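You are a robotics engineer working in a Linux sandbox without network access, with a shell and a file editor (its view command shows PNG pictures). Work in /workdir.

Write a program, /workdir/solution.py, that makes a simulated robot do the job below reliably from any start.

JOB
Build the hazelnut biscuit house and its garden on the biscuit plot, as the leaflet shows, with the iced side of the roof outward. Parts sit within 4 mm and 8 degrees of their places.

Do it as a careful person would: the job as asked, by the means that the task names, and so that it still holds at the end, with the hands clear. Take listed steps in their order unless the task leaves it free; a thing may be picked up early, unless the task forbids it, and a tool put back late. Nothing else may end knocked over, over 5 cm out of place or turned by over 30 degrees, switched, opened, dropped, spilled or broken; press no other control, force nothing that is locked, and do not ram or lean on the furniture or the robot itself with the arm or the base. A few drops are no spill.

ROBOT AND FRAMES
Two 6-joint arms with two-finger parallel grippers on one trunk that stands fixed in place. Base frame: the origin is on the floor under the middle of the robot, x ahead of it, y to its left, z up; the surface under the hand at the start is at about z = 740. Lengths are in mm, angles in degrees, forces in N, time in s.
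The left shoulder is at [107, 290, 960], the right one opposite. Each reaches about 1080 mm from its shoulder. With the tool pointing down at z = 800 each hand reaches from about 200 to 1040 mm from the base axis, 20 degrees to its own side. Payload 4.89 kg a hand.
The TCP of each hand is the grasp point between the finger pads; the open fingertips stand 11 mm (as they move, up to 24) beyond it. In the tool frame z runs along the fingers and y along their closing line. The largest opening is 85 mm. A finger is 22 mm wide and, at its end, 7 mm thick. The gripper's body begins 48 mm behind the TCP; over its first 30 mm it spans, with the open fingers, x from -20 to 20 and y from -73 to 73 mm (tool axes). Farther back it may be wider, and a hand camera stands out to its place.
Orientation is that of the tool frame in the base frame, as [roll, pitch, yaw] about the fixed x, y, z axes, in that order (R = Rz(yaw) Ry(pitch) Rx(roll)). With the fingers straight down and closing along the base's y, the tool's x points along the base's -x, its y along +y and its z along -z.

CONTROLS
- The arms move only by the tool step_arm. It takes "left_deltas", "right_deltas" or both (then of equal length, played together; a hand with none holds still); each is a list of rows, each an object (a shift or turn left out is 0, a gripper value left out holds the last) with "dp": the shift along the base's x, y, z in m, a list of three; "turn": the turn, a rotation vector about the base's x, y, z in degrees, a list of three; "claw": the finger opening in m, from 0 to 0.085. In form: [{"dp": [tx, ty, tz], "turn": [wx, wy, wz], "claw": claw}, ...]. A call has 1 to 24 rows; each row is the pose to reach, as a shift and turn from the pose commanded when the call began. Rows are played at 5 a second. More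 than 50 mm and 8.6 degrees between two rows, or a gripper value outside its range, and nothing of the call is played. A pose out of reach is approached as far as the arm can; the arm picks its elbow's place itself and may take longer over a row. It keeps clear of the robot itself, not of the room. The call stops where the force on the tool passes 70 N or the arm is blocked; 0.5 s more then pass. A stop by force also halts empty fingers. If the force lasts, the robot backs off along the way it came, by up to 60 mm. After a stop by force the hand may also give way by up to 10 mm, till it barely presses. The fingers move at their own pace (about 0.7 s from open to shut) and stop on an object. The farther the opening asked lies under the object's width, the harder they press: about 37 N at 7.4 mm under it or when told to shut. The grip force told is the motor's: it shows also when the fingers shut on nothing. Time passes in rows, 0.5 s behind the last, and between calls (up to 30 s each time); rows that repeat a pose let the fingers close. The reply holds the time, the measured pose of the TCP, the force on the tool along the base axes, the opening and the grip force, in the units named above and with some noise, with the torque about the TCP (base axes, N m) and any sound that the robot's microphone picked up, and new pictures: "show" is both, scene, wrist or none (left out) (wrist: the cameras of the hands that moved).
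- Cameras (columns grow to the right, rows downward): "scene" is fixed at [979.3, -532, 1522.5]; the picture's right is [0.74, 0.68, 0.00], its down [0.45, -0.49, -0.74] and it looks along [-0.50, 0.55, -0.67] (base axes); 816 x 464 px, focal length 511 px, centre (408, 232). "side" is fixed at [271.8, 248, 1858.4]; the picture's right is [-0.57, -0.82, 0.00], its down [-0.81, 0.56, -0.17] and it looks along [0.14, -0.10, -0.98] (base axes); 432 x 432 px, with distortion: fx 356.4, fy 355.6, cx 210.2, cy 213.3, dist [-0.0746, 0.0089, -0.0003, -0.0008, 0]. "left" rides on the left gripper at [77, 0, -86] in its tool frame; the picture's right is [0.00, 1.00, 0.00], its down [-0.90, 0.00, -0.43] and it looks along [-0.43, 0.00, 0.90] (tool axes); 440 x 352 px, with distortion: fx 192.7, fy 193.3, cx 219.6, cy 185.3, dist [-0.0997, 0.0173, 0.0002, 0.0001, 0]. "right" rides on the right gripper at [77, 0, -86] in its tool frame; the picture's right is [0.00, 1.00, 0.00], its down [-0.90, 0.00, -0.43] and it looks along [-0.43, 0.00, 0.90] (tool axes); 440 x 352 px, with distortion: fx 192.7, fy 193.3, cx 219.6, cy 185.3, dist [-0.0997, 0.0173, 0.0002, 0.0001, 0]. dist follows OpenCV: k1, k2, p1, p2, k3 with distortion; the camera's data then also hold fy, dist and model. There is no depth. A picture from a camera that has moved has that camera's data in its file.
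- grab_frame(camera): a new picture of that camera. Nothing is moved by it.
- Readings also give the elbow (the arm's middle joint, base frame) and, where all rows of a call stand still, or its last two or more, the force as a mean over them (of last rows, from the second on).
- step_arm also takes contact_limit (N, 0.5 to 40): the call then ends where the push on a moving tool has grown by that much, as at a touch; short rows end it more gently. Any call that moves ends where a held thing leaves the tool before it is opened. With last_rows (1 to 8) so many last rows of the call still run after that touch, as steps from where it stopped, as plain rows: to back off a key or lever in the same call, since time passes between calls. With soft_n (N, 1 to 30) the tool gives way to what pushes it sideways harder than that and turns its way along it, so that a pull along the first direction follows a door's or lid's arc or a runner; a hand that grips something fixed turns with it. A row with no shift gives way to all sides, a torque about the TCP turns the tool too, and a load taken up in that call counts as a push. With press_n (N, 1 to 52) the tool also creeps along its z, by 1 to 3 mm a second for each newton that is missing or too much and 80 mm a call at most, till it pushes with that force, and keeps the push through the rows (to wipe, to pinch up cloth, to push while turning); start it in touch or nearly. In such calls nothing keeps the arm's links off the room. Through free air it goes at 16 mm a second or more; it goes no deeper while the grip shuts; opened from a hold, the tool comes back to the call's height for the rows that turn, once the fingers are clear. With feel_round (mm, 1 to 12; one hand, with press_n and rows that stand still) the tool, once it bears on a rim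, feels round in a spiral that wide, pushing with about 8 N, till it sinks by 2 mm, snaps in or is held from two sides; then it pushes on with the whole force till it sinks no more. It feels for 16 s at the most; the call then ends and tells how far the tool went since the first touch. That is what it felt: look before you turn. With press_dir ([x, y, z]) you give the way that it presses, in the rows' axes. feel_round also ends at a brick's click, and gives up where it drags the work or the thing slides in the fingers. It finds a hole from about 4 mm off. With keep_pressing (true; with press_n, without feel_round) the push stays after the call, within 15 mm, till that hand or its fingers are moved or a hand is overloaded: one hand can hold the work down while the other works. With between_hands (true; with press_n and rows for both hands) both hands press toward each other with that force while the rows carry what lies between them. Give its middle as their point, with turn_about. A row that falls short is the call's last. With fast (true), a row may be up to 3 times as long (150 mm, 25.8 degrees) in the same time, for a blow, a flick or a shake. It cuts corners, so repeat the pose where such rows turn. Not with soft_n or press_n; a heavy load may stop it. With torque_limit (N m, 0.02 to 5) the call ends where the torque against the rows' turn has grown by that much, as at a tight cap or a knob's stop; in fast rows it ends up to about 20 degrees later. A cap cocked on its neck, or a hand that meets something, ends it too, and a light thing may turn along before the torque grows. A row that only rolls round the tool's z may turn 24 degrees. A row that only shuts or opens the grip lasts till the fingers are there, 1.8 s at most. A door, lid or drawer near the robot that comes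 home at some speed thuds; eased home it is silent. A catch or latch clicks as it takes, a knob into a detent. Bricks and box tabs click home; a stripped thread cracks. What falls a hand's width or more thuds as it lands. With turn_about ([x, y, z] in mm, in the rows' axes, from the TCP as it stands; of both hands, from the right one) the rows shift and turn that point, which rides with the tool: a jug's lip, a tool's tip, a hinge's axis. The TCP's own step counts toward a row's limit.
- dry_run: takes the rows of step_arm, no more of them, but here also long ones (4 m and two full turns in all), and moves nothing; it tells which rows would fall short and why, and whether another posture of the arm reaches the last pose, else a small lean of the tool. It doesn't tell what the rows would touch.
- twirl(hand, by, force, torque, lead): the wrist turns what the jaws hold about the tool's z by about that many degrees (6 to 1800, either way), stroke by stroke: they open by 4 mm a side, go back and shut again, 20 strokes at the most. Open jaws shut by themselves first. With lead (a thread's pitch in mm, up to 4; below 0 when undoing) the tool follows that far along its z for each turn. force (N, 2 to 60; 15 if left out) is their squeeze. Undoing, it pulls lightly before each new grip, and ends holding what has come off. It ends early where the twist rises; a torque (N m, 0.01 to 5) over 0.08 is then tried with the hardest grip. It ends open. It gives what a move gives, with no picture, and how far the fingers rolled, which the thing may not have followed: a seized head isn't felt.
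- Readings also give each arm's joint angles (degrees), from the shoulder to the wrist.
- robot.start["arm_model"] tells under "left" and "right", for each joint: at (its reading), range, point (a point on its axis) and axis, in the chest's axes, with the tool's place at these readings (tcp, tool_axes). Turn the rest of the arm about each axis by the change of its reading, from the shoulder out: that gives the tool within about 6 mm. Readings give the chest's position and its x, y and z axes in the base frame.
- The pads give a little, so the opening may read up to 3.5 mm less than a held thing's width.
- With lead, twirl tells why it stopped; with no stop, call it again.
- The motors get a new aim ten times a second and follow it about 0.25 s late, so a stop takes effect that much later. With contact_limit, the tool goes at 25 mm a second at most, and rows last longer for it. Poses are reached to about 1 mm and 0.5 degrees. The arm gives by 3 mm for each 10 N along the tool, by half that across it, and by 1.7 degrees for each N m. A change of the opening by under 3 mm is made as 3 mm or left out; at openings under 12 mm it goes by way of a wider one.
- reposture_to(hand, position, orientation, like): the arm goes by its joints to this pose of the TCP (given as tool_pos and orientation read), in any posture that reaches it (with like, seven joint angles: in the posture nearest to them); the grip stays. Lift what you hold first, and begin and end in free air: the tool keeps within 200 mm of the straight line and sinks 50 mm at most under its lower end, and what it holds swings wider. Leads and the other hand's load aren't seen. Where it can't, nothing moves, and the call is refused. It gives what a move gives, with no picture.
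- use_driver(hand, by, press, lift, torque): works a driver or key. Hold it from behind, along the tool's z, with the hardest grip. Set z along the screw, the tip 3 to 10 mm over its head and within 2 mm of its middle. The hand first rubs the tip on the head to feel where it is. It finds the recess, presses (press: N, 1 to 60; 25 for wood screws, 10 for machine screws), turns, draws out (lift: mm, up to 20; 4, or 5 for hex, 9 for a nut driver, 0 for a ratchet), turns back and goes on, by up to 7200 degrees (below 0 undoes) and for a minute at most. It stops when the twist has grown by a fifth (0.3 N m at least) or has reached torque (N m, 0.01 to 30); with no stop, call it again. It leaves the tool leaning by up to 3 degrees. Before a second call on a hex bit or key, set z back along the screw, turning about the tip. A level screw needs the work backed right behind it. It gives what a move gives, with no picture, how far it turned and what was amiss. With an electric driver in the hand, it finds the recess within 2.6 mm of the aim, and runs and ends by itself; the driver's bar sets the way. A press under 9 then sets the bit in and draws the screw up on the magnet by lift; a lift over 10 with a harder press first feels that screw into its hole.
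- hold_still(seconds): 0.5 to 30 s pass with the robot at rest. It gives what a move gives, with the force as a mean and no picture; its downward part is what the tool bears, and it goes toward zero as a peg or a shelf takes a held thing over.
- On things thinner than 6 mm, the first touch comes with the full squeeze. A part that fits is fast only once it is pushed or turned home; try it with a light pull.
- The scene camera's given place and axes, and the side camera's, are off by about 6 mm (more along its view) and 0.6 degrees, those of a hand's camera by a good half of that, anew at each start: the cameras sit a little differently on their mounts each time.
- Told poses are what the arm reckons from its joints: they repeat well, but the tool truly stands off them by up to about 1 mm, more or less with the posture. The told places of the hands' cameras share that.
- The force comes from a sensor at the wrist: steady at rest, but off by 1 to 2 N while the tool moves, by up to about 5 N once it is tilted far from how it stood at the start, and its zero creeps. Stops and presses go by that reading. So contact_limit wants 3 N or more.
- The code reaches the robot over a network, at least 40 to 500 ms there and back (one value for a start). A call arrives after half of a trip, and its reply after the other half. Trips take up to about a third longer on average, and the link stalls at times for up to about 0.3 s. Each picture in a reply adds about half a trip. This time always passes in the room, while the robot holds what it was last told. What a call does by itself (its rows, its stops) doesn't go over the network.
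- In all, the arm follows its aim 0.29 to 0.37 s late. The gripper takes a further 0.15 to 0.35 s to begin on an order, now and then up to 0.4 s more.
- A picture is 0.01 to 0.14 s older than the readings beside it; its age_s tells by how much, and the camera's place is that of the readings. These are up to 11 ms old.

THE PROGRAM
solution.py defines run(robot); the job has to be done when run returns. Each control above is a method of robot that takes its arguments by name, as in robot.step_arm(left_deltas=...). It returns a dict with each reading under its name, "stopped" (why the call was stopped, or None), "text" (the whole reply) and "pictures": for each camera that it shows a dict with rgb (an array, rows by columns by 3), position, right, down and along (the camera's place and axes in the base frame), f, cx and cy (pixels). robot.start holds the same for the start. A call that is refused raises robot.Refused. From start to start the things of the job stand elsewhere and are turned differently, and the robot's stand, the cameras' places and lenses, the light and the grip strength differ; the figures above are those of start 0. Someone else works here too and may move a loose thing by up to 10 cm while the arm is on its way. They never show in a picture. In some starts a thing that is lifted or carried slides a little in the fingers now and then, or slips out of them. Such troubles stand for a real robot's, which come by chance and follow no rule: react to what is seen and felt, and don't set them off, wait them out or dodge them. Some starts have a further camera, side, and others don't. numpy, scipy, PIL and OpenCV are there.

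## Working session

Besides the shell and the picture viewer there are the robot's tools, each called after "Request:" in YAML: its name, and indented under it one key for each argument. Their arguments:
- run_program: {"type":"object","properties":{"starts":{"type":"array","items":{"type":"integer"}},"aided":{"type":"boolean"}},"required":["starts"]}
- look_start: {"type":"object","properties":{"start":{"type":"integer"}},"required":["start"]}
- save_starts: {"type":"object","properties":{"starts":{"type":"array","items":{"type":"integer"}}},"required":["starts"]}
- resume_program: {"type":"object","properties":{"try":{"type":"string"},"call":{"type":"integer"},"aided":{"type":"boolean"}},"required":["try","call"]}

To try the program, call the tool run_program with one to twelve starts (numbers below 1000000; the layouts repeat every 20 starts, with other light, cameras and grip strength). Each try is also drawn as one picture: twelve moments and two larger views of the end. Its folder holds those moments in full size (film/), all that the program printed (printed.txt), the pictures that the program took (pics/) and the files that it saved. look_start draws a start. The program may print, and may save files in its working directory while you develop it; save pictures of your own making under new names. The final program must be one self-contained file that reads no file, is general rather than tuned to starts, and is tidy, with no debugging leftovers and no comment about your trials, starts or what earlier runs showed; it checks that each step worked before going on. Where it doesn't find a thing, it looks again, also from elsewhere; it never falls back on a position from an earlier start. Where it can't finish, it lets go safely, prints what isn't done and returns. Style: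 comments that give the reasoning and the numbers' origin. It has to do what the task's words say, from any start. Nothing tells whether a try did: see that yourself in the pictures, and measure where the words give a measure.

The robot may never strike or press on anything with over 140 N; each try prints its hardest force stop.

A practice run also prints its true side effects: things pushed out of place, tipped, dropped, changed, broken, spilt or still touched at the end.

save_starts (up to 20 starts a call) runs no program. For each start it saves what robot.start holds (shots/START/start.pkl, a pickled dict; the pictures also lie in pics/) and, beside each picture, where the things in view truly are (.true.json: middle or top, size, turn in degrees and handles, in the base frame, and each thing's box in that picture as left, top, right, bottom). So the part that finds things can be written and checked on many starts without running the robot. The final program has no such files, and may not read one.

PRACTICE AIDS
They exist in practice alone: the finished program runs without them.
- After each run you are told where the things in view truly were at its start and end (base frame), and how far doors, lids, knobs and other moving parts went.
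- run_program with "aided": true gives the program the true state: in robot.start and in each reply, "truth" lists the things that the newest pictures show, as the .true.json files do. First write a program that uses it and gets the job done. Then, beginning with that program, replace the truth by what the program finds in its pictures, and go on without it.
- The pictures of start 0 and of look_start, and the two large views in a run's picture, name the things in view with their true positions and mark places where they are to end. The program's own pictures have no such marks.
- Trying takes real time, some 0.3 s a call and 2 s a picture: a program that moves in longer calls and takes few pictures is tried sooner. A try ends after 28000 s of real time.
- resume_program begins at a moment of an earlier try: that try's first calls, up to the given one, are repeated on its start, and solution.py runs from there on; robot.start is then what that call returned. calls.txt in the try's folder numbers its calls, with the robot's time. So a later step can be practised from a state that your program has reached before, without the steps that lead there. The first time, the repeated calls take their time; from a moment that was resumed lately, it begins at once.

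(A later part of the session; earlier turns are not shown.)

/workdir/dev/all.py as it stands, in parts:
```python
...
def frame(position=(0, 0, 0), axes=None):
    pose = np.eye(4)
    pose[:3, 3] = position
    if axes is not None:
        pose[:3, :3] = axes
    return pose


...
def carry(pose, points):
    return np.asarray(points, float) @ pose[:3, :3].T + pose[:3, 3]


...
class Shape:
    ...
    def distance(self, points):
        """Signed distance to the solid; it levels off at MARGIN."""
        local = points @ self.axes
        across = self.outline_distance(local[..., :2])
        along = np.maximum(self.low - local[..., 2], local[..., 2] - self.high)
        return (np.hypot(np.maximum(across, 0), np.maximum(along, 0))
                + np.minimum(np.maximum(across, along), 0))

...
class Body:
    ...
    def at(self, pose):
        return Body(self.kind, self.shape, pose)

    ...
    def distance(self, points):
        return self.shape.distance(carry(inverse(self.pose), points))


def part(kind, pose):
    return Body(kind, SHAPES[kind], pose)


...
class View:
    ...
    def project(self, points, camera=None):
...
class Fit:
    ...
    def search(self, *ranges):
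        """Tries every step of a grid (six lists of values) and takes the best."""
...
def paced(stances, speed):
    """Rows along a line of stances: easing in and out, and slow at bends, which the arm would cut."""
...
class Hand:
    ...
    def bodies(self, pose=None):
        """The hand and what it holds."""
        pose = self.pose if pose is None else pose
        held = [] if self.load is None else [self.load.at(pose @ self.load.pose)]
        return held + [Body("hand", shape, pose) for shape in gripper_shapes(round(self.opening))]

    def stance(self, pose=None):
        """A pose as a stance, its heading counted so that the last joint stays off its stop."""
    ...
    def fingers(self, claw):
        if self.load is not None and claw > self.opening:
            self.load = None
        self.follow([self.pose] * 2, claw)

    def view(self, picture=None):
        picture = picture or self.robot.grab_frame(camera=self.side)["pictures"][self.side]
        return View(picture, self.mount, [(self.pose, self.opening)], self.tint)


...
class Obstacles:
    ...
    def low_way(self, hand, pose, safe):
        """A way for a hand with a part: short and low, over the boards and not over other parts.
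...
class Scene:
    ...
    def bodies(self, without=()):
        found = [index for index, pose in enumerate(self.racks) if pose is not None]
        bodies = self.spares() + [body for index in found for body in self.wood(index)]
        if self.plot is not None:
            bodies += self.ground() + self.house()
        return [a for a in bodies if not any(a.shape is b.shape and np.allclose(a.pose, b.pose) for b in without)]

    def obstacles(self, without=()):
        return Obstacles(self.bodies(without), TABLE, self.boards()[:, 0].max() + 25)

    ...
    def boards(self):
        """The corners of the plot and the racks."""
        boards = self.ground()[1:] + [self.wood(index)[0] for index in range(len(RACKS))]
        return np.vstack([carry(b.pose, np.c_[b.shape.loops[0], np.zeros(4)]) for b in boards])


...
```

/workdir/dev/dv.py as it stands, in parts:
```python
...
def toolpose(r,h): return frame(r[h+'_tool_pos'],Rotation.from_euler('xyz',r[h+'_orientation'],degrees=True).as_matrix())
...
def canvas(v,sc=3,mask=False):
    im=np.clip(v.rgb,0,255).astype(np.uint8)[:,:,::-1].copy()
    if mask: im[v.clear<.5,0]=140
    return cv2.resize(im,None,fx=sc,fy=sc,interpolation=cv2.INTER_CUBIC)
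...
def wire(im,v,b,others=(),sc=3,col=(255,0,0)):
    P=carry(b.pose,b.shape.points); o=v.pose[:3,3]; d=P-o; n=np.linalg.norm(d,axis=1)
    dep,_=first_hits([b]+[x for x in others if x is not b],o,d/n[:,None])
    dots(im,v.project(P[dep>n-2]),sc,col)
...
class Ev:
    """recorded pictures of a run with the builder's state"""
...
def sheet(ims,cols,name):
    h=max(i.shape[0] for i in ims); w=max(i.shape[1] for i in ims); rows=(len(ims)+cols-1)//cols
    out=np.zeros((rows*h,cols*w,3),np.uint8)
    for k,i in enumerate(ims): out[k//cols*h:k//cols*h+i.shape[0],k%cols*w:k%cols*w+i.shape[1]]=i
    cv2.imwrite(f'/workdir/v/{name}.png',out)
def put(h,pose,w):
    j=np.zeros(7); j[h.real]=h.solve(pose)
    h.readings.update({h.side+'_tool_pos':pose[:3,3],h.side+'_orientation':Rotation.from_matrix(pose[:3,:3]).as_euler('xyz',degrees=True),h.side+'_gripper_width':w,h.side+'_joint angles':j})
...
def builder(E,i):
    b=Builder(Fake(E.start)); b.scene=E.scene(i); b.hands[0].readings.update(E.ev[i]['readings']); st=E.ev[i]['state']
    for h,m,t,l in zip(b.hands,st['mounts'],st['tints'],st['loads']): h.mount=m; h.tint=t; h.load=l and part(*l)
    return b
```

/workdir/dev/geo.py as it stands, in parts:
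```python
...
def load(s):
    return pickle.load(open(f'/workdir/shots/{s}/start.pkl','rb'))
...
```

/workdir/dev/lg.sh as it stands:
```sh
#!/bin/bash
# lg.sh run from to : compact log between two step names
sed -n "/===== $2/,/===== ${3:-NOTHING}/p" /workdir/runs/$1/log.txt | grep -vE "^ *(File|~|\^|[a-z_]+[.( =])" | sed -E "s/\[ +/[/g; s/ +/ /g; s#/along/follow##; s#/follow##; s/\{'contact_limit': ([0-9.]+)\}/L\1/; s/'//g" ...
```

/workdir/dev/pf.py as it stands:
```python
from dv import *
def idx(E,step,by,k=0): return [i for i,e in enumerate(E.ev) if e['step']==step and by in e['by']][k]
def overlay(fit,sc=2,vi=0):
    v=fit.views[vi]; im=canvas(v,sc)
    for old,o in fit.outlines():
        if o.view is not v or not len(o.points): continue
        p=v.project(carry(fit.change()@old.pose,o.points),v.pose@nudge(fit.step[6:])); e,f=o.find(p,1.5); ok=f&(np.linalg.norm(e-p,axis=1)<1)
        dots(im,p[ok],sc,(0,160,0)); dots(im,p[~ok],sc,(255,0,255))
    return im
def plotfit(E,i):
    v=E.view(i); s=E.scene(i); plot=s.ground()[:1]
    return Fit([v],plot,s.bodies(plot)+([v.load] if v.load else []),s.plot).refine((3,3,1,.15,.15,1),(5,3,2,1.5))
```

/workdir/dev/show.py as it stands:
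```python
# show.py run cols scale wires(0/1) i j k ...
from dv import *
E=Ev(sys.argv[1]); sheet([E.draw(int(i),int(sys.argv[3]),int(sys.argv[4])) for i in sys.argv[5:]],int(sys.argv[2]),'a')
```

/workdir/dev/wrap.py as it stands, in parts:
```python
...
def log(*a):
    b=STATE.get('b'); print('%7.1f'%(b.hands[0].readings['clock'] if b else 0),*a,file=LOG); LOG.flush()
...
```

```bash
cd /workdir/dev; W=170 ./lg.sh 018_start11 "right wall" "doorway" | tail -20 | head -13;  W=170 ./lg.sh 018_start2 "left roof" | tail -9; cat > t.py <<'E'
from pf import *
E=Ev('018_start7')
b=builder(E,18); h=b.hands[0]; s=b.scene; goal=h.pose
put(h,frame([380.2,-461.1,830.5],Rotation.from_euler('xyz',[-180,.4,-72.3],degrees=True).as_matrix()),6.7)
way=s.obstacles().low_way(h,goal,s.boards()); rows=paced(way,120)
for r in rows:
    ld=h.load.at(r@h.load.pose); P=carry(ld.pose,ld.shape.points)
    print(h.stance(r).round(), min((round(float(x.distance(P).min()),1),x.kind) for x in s.bodies()))
E
python3 t.py
```

```text
 148.3 #67 picture 23 right build/insert/sight_plot/view
 148.3 fit [build, insert, sight_plot] plot 1 step [0.12 -0.46 0.24 0.01 -0.03 0.02] sup 1.00 seen 265
 148.3 #68 r insert/feel 14 dp [-0.45 -0.39 -25.88] L3 -> [625.3 -80.3 825.5] [-179.9 -0.1 177.8] F [-0.4 -0.2 -0.2] w 6.8 2.4 stopped in row 12 (right hand): the force o
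 152.2 #69 l watch 17 dp [323.88 -392.32 -275.3 ] -> [674.6 37.2 824.3] [-137.6 -44. -153. ] F [-1.8 -0.2 -0.5] w 85.2 0.1 
 157.4 #70 picture 24 left build/insert/watch/view
 157.4 fit [build, insert, watch] plot 1 step [0. 0. 0. 0. 0. 0.] [0.8 1.5 -0.25 -0.03 0.02 0.01] sup 0.99 seen 110
 157.4 fit [build, insert, watch] wall 1 step [-1.27 -0.13 -0.06 0.08 1. -0.04] sup 0.97 seen 115
 157.4 #71 r insert/feel 4 dp [0. 0. -7.25] L8 -> [625.1 -80.2 818.9] [-179.9 -0.1 177.8] F [-1.4 0.4 1.4] w 6.8 2.1 
 159.8 #72 picture 25 left build/insert/watch/view
 159.8 fit [build, insert, watch] plot 1 step [0. 0. 0. 0. 0. 0.] [0.85 1.47 -0.27 -0.03 0.02 0. ] sup 0.99 seen 111
 159.8 fit [build, insert, watch] wall 1 step [0.39 -0.13 0.73 0.02 -1.11 -0. ] sup 1.00 seen 88
 159.8 #73 r let_go/fingers 2 dp [0. 0. 0.] -> [625. -80.2 818.8] [-179.9 -0.2 177.8] F [0. 0. 0.4] w 13.6 0.1 
 162.2 #74 r straight 7 dp [0.15 0.07 41.69] -> [625.5 -79.8 860.1] [-179.9 -0.2 177.8] F [0. 0.2 -0.6] w 13.6 0.1 
 366.2 fit [build, insert, sight_plot] plot 1 step [-0.11 -1.68 -0.21 -0.03 -0.02 0.11] sup 1.00 seen 110
 366.2 #178 r insert/feel 15 dp [1.4 20.37 -20.84] L3 -> [622.2 -88. 884.5] [134.9 0.4 -0.4] F [1.1 -1.5 0.7] w 6.9 15.5 stopped in row 12 (right hand): the force on the 
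 369.9 #179 r straight 4 dp [-0.14 -11.31 11.31] -> [621.8 -99.8 896.2] [135.1 0.3 -0.4] F [0.4 -1.5 0. ] w 6.9 15.8 
 371.6 #180 l watch 22 dp [119.16 -573.05 -125.71] -> [435.6 20.9 1010.4] [-148.6 28.1 -107.5] F [2. 0.3 -1.6] w 85.2 0.1 
 380.7 !!!!! TROUBLE the arm fell short
 380.7 Traceback (most recent call last):
 try: _run(Proxy(robot))
<run_path>.Trouble: the arm fell short

[ 376. -449.  833.    0.    0.  107.] (15.0, 'rack')
[ 369. -427.  833.    0.    0.  105.] (15.0, 'rack')
[ 362. -404.  833.    0.    0.  103.] (15.0, 'rack')
[ 361. -381.  833.    0.    0.  102.] (15.0, 'rack')
[ 364. -358.  833.    0.    0.  100.] (16.0, 'rack')
[ 367. -338.  824.    0.    0.   99.] (15.8, 'rack')
[ 369. -319.  817.    0.    0.   97.] (16.1, 'rack')
[ 372. -296.  817.    0.    0.   96.] (22.7, 'rack')
[ 376. -273.  817.    0.    0.   94.] (34.1, 'board')
[ 379. -251.  820.    0.    0.   92.] (19.7, 'board')
[ 381. -234.  827.    0.    0.   91.] (15.0, 'plot')
[ 384. -213.  834.    0.    0.   90.] (18.0, 'plot')
[ 387. -190.  836.    0.    0.   88.] (15.0, 'plot')
[ 390. -167.  837.    0.   -0.   86.] (15.0, 'plot')
[ 393. -144.  837.    0.   -0.   85.] (15.0, 'plot')
[ 397. -121.  836.    0.   -0.   83.] (15.0, 'plot')
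[ 399. -102.  832.   -0.   -0.   82.] (10.0, 'plot')
[402. -87. 834.  -0.  -0.  80.] (12.4, 'plot')
[421. -79. 832.  -0.  -0.  79.] (10.0, 'plot')
[443. -70. 832.  -0.  -0.  77.] (10.0, 'plot')
[461. -62. 837.  -0.  -0.  76.] (15.0, 'plot')
[475. -56. 838.  -0.  -0.  75.] (16.0, 'plot')
```

```bash
cd /workdir/dev; python3 show.py 018_start7 2 1 1 18 19; ls ../runs/018_start7/film; python3 - <<'E'
import cv2,glob,numpy as np
a=cv2.imread('/workdir/v/a.png')
fs=sorted(glob.glob('/workdir/runs/018_start7/film/*'))
print([ (f.split('/')[-1],cv2.imread(f).shape) for f in fs[:2]])
E
```

```text
00_0s.png
01_16s.png
02_28s.png
03_43s.png
04_57s.png
05_73s.png
06_85s.png
07_100s.png
08_114s.png
09_130s.png
10_146s.png
11_156s.png
[('00_0s.png', (400, 640, 3)), ('01_16s.png', (400, 640, 3))]
```

View /workdir/v/a.png

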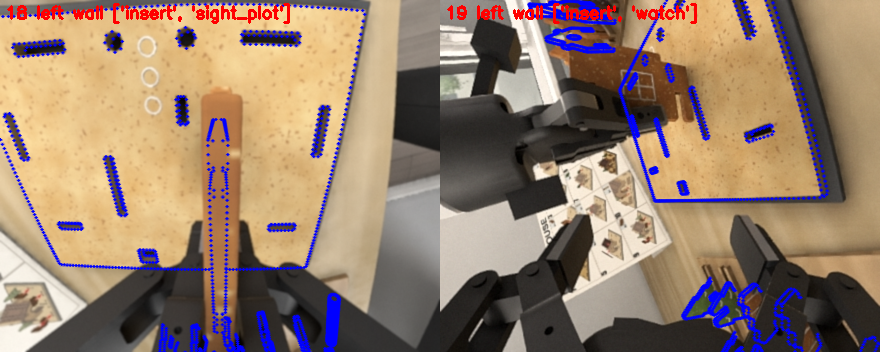

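```bash
cd /workdir/dev; python3 - <<'E'
from pf import *
E=Ev('018_start7')
v=E.view(19); im=canvas(v,2); hb=part('wall',toolpose(E.ev[19]['readings'],'right')@E.ev[19]['state']['loads'][0][1]); wire(im,v,hb,(),2)
f=[cv2.imread(f'/workdir/runs/018_start7/film/{n}.png') for n in ('06_85s','07_100s')]
sheet([im[:400,:640]]+[cv2.resize(x[150:400,100:500],(640,400)) for x in f],3,'a')
E
```

```text
(no output)
```

View /workdir/v/a.png

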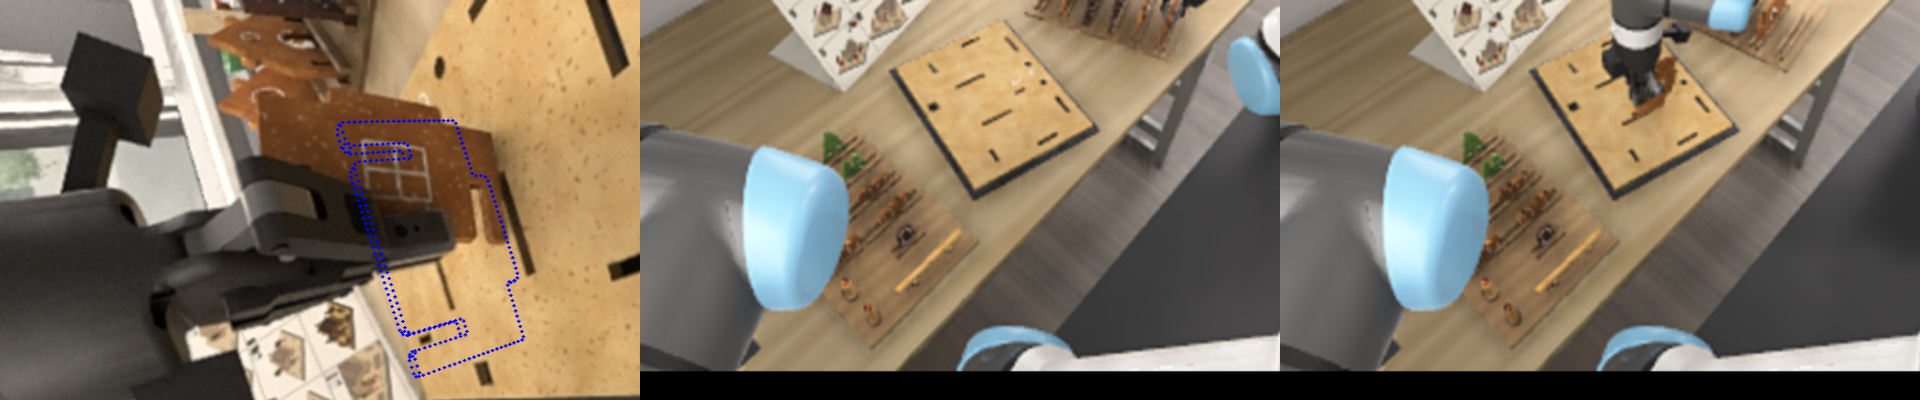

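```bash
cd /workdir; sed -n '48,52p' runs/018_start7/calls.txt | cut -c1-420; cat > solution.py <<'E'
import numpy as np
def run(robot):
    def show(tag):
        r=robot.grab_frame(camera='scene')
        print(tag,[(t['name'],t['centre'],t['yaw'],t['tilt']) for t in r['truth'] if 'wall' in t['name']])
    show('lifted')
    for k in range(4):
        r=robot.step_arm(right_deltas=[{'dp':[-0.004,0.012,0.002*(k==0)],'turn':[0,0,-1]},{'dp':[-0.008,0.024,0.002*(k==0)],'turn':[0,0,-2]}])
        print(r['right_tool_pos'],r['right_gripper_width'],r['right_gripper_force'],r['right_force'])
        show(k)
E
```

```text
48 91.3 s step_arm
49 93.0 s step_arm
50 94.9 s step_arm
51 100.4 s step_arm
52 100.5 s grab_frame
```

Request:
resume_program:
  try: "018_start7"
  call: 50
  aided: true

```text
start 7: the program ran to its end; ended at 100 s after 9 calls; force stops 0; side effects: house wall0 is still touched; picture: runs/019_start7/film.png
truly, at the start (base frame, mm): biscuit plot middle [518.0, -85.0, 750.0], turned -15.0 degrees; biscuit wall middle [380.0, -462.0, 785.0], turned -72.0 degrees; window gable middle [622.0, -383.0, 808.0], turned -72.0 degrees; roof panel middle [525.0, -415.0, 796.0], turned 85.0 degrees; fir tree foot middle [575.0, 285.0, 775.0], turned -90.0 degrees; fir tree crown middle [626.0, 285.0, 786.0], turned -90.0 degrees; gate post middle [422.0, 315.0, 776.0], turned -90.0 degrees; biscuit wall middle [428.0, -446.0, 785.0], turned -72.0 degrees; doorway gable middle [574.0, -399.0, 808.0], turned -72.0 degrees; roof panel middle [477.0, -430.0, 796.0], turned 85.0 degrees; fir tree foot middle [575.0, 185.0, 775.0], turned -90.0 degrees; fir tree crown middle [626.0, 185.0, 786.0], turned -90.0 degrees; gate post middle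 [371.0, 315.0, 776.0], turned -90.0 degrees; biscuit fence middle [524.0, 285.0, 768.0], turned -90.0 degrees; biscuit fence middle [524.0, 185.0, 768.0], turned -90.0 degrees; biscuit fence middle [473.0, 285.0, 768.0], turned -90.0 degrees
truly, at the end (base frame, mm): biscuit plot middle [518.0, -85.0, 750.0], turned -15.0 degrees; biscuit wall middle [350.0, -373.0, 787.0], turned -78.0 degrees; window gable middle [617.0, -383.0, 808.0], turned -75.0 degrees; roof panel middle [519.0, -410.0, 796.0], turned 112.0 degrees; fir tree foot middle [575.0, 285.0, 775.0], turned -90.0 degrees; fir tree crown middle [626.0, 285.0, 786.0], turned -90.0 degrees; gate post middle [422.0, 315.0, 776.0], turned -90.0 degrees; biscuit wall middle [421.0, -438.0, 785.0], turned -74.0 degrees; doorway gable middle [568.0, -396.0, 808.0], turned -75.0 degrees; roof panel middle [470.0, -424.0, 796.0], turned 112.0 degrees; fir tree foot middle [575.0, 185.0, 775.0], turned -90.0 degrees; fir tree crown middle [626.0, 185.0, 786.0], turned -90.0 degrees; gate post middle [371.0, 315.0, 776.0], turned -90.0 degrees; biscuit fence middle [524.0, 285.0, 768.0], turned -90.0 degrees; biscuit fence middle [524.0, 185.0, 768.0], turned -90.0 degrees; biscuit fence middle [473.0, 285.0, 768.0], turned -90.0 degrees
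lifted [('biscuit wall', [380.0, -462.0, 786.0], -72.0, 1), ('biscuit wall', [428.0, -446.0, 785.0], -72.0, 0)]
[372.1, -436.9, 833.1] 7.2 5.5 [1.0, -0.8, 0.3]
0 [('biscuit wall', [372.0, -439.0, 788.0], -73.0, 1), ('biscuit wall', [428.0, -446.0, 785.0], -72.0, 0)]
[364.3, -413.8, 832.6] 7.5 6.4 [1.9, -0.9, 0.1]
1 [('biscuit wall', [365.0, -417.0, 788.0], -74.0, 4), ('biscuit wall', [428.0, -445.0, 785.0], -72.0, 0)]
[356.3, -389.7, 832.8] 8.1 6.9 [2.6, -1.3, 0.1]
2 [('biscuit wall', [358.0, -395.0, 788.0], -75.0, 8), ('biscuit wall', [427.0, -444.0, 785.0], -73.0, 0)]
[348.1, -365.5, 832.6] 8.1 6.3 [2.3, -1.1, 0.9]
3 [('biscuit wall', [350.0, -373.0, 787.0], -78.0, 12), ('biscuit wall', [421.0, -438.0, 785.0], -74.0, 0)]
```

```bash
cd /workdir; cat > solution.py <<'E'
import numpy as np
from scipy.spatial.transform import Rotation as R
def run(robot):
    s=robot.start
    a=R.from_euler('xyz',s['left_orientation'],degrees=True); b=R.from_euler('xyz',[-148.6,28.1,-107.5],degrees=True)
    w=(b*a.inv()).as_rotvec(degrees=True)
    for dp in ([.119,-.573,-.126],[.1,-.3,-.05]):
        r=robot.dry_run(left_deltas=[{'dp':list(np.array(dp)*k/6),'turn':list(w*k/6)} for k in range(1,7)])
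        print({k:v for k,v in r.items() if k not in s or k in('text','stopped')})
    r=robot.step_arm(left_deltas=[{'dp':list(np.array([.119,-.573,-.126])*k/22),'turn':list(w*k/22)} for k in range(1,23)])
    print(r['text'][:900])
E
cd dev; python3 - <<'E'
from pf import *
ims=[]
for run in ('018_start5','018_start3'):
    E=Ev(run)
    for k in (0,1):
        i=idx(E,'door','watch',k); v=E.view(i); e=E.ev[i]; hb=part('door',toolpose(e['readings'],'left')@e['state']['loads'][1][1])
        im=canvas(v,4); u=(v.project(hb.centre)*4).astype(int); wire(im,v,hb,(),4); ims.append(im[max(u[1]-150,0):u[1]+150,u[0]-150:u[0]+150])
sheet(ims,4,'a')
E
```

```text
(no output)
```

View /workdir/v/a.png

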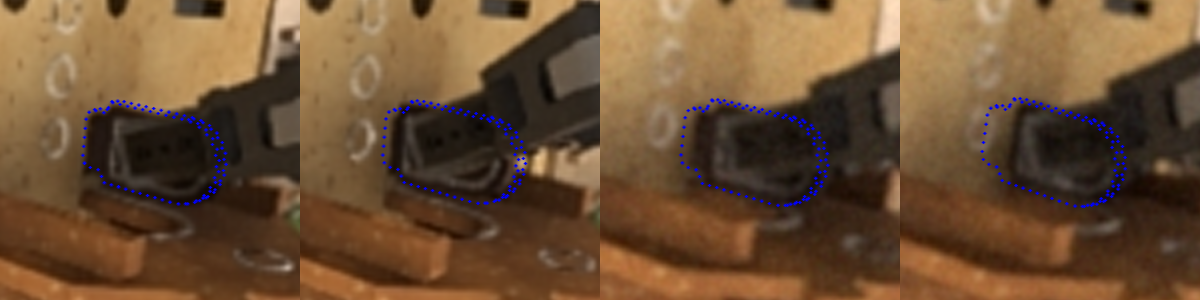

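Request:
resume_program:
  try: "018_start2"
  call: 179
  aided: true

```text
start 2: the program ran to its end; ended at 377 s after 3 calls; force stops 0; side effects: house roof0 is still touched; picture: runs/020_start2/film.png
truly, at the start (base frame, mm): biscuit plot middle [635.0, -74.0, 750.0], turned 90.0 degrees; biscuit wall middle [469.0, -351.0, 785.0], turned -89.0 degrees; window gable middle [724.0, -347.0, 808.0], turned -89.0 degrees; roof panel middle [622.0, -349.0, 796.0], turned 68.0 degrees; fir tree foot middle [675.0, 285.0, 775.0], turned -90.0 degrees; fir tree crown middle [726.0, 285.0, 786.0], turned -90.0 degrees; gate post middle [522.0, 315.0, 776.0], turned -90.0 degrees; biscuit wall middle [520.0, -350.0, 785.0], turned -89.0 degrees; doorway gable middle [673.0, -348.0, 808.0], turned -89.0 degrees; roof panel middle [571.0, -349.0, 796.0], turned 68.0 degrees; fir tree foot middle [675.0, 185.0, 775.0], turned -90.0 degrees; fir tree crown middle [726.0, 185.0, 786.0], turned -90.0 degrees; gate post middle [471.0, 315.0, 776.0], turned -90.0 degrees; biscuit fence middle [624.0, 285.0, 768.0], turned -90.0 degrees; biscuit fence middle [624.0, 185.0, 768.0], turned -90.0 degrees; biscuit fence middle [573.0, 285.0, 768.0], turned -90.0 degrees
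truly, at the end (base frame, mm): biscuit plot middle [635.0, -74.0, 750.0], turned 90.0 degrees; biscuit wall middle [620.0, -122.0, 788.0], turned -1.0 degrees; window gable middle [574.0, -72.0, 820.0], turned -91.0 degrees; roof panel middle [621.0, -130.0, 866.0], turned 89.0 degrees; fir tree foot middle [675.0, 285.0, 775.0], turned -90.0 degrees; fir tree crown middle [726.0, 285.0, 786.0], turned -90.0 degrees; gate post middle [522.0, 315.0, 776.0], turned -90.0 degrees; biscuit wall middle [621.0, -26.0, 788.0], turned -1.0 degrees; doorway gable middle [667.0, -74.0, 820.0], turned -90.0 degrees; roof panel middle [571.0, -349.0, 796.0], turned -12.0 degrees; fir tree foot middle [675.0, 185.0, 775.0], turned -90.0 degrees; fir tree crown middle [726.0, 185.0, 786.0], turned -90.0 degrees; gate post middle [471.0, 315.0, 776.0], turned -90.0 degrees; biscuit fence middle [624.0, 285.0, 768.0], turned -90.0 degrees; biscuit fence middle [624.0, 185.0, 768.0], turned -90.0 degrees; biscuit fence middle [573.0, 285.0, 768.0], turned -90.0 degrees
{'stopped': None, 'text': 'left hand would fall short: row 5, 6 (row 5: the arm would meet the other arm; short by 23.0 mm and 3.0 degrees; no clear posture reaches the last pose from here; it does with the tool turned by [11.0, -7.0, 7.0] degrees about the base axes)', 'left hand would fall short': 'row 5, 6 (row 5: the arm would meet the other arm; short by 23.0 mm and 3.0 degrees; no clear posture reaches the last pose from here; it does with the tool turned by [11.0, -7.0, 7.0] degrees about the base axes)'}
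{'stopped': None, 'text': 'every row is in reach', 'every row is in reach': ''}
clock: 376.7
left_tool_pos: [444.7, -25.5, 999.3]
left_orientation: [-158.4, 26.0, -124.6]
left_force: [1.4, 1.2, -0.7]
left_ft_torque: [-0.09, 0.06, -0.06]
left_gripper_width: 85.2
left_gripper_force: 0.1
left_joint angles: [47.4, 12.7, 0.0, 108.7, 139.2, 118.6, 93.2]
left_elbow: [118.0, 346.9, 1375.0]
left hand out of reach, approached as far as the arm can: row 18 (row 18: the arm would meet the other arm; short by 15.0 mm and 2.0 degrees)
right_tool_pos: [621.6, -100.0, 896.1]
right_orientation: [135.1, 0.3, -0.4]
right_force: [0.5, -1.4, 0.1]
right_ft_torque: [0.23, 0.05, -0.03]
right_gripper_width: 6.9
right_gripper_force: 15.9
right_joint angles: [30.7, 42.7, 0.0, 71.1, 86.4, 127.0, -139.6]
right_elbow: [304.1, -267.0, 1272.0]
left joints allow a turn about the tool's z of: [260.0, -80.0]
chest position: [-0.1, 0.1, 960.0]
chest axes: [[1.0, -0.0001, 0.0], [0.0001, 1.0, 0.0], [0.0
```

```bash
cd /workdir/runs; python3 - <<'E'
import re,glob,collections
for d in sorted(glob.glob('0*/log.txt')):
    out=[];step=''
    for l in open(d):
        m=re.search(r'===== (.*)',l)
        if m: step=m.group(1)
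        m=re.search(r'(grip|pick)/fingers.* w (\S+) (\S+)',l)
        if m and float(m.group(3))>8: out.append('%s:%s|%.0f'%(step.split()[-1][:4] if step else '',m.group(2),float(m.group(3))))
    if out: print(d.split('/')[0],' '.join(out)[:330])
E
grep -n "fingers(" 012_start0/solution.py 013_start9/solution.py 014_start0/solution.py 015_start0/solution.py 016_start3/solution.py| grep -v def | cut -c1-150 | head -20; grep -n -i "^CLAWS\|^SQUEEZE\|^UNDER" 01[0-6]*/solution.py | cut -c1-170 | awk '!s[substr($0,1,3)]++'
```

```text
011_start0 wall:6.8|15 wall:6.8|15 gabl:6.8|16 gabl:5.6|31
011_start3 wall:5.4|40 wall:6.8|17 gabl:6.8|20 gabl:6.8|15 door:6.8|15 pane:5.1|39 pane:6.5|17
011_start9 wall:6.8|29 wall:6.8|13 gabl:6.8|14 gabl:6.5|28 door:6.8|28 pane:6.8|13
014_start0 wall:5.6|32 wall:6.8|8 gabl:5.6|30 gabl:6.8|10 door:6.0|30
014_start3 wall:5.4|34 wall:6.8|10 gabl:6.8|10 gabl:6.8|11 door:6.8|9 pane:4.8|35
014_start9 wall:6.8|27 wall:6.5|26 gabl:6.8|9 gabl:6.8|11 door:6.8|9 pane:6.8|28 pane:6.8|26 pane:6.8|8
017_start3 chim:17.7|9
017_start9 roll:8.8|8
018_start11 gabl:6.8|19 gabl:6.8|19 door:6.8|18 pane:6.8|18
018_start2 wall:6.9|17 wall:6.9|17 gabl:6.9|18 gabl:6.9|18 door:6.9|18 pane:6.9|16
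018_start7 wall:6.7|16
012_start0/solution.py:1250:            hand.fingers(claw)
012_start0/solution.py:1254:            hand.fingers(gape)
012_start0/solution.py:1301:        hand.fingers(width + 7)
013_start9/solution.py:1250:            hand.fingers(claw)
013_start9/solution.py:1254:            hand.fingers(gape)
013_start9/solution.py:1301:        hand.fingers(width + 7)
014_start0/solution.py:1328:                hand.fingers(claw)
014_start0/solution.py:1333:            hand.fingers(width + GAPE)
014_start0/solution.py:1348:            hand.fingers(gape)
014_start0/solution.py:1396:        hand.fingers(width + 7)
015_start0/solution.py:1328:                hand.fingers(claw)
015_start0/solution.py:1333:            hand.fingers(width + GAPE)
015_start0/solution.py:1348:            hand.fingers(gape)
015_start0/solution.py:1396:        hand.fingers(width + 7)
016_start3/solution.py:1328:                hand.fingers(claw)
016_start3/solution.py:1333:            hand.fingers(width + GAPE)
016_start3/solution.py:1348:            hand.fingers(gape)
016_start3/solution.py:1396:        hand.fingers(width + 7)
010_start0/solution.py:1106:CLAWS = {"post": (9.0,), "roll": (10.0, 9.5, 9.0, 8.5), "chimney": (15.5, 14.5, 13.5)}
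011_start0/solution.py:1104:CLAWS = {"post": (9.0,), "roll": (10.0, 9.5, 9.0, 8.5), "chimney": (15.5, 14.5, 13.5)}
012_start0/solution.py:1104:CLAWS = {"post": (9.0,), "roll": (10.0, 9.5, 9.0, 8.5), "chimney": (15.5, 14.5, 13.5)}
013_start13/solution.py:1104:CLAWS = {"post": (9.0,), "roll": (10.0, 9.5, 9.0, 8.5), "chimney": (15.5, 14.5, 13.5)}
014_start0/solution.py:1287:CLAWS = {"post": (9.0,), "roll": (10.0, 9.5, 9.0, 8.5), "chimney": (15.5, 14.5, 13.5)}
015_start0/solution.py:1287:CLAWS = {"post": (9.0,), "roll": (10.0, 9.5, 9.0, 8.5), "chimney": (15.5, 14.5, 13.5)}
016_start3/solution.py:1287:CLAWS = {"post": (9.0,), "roll": (10.0, 9.5, 9.0, 8.5), "chimney": (15.5, 14.5, 13.5)}
```

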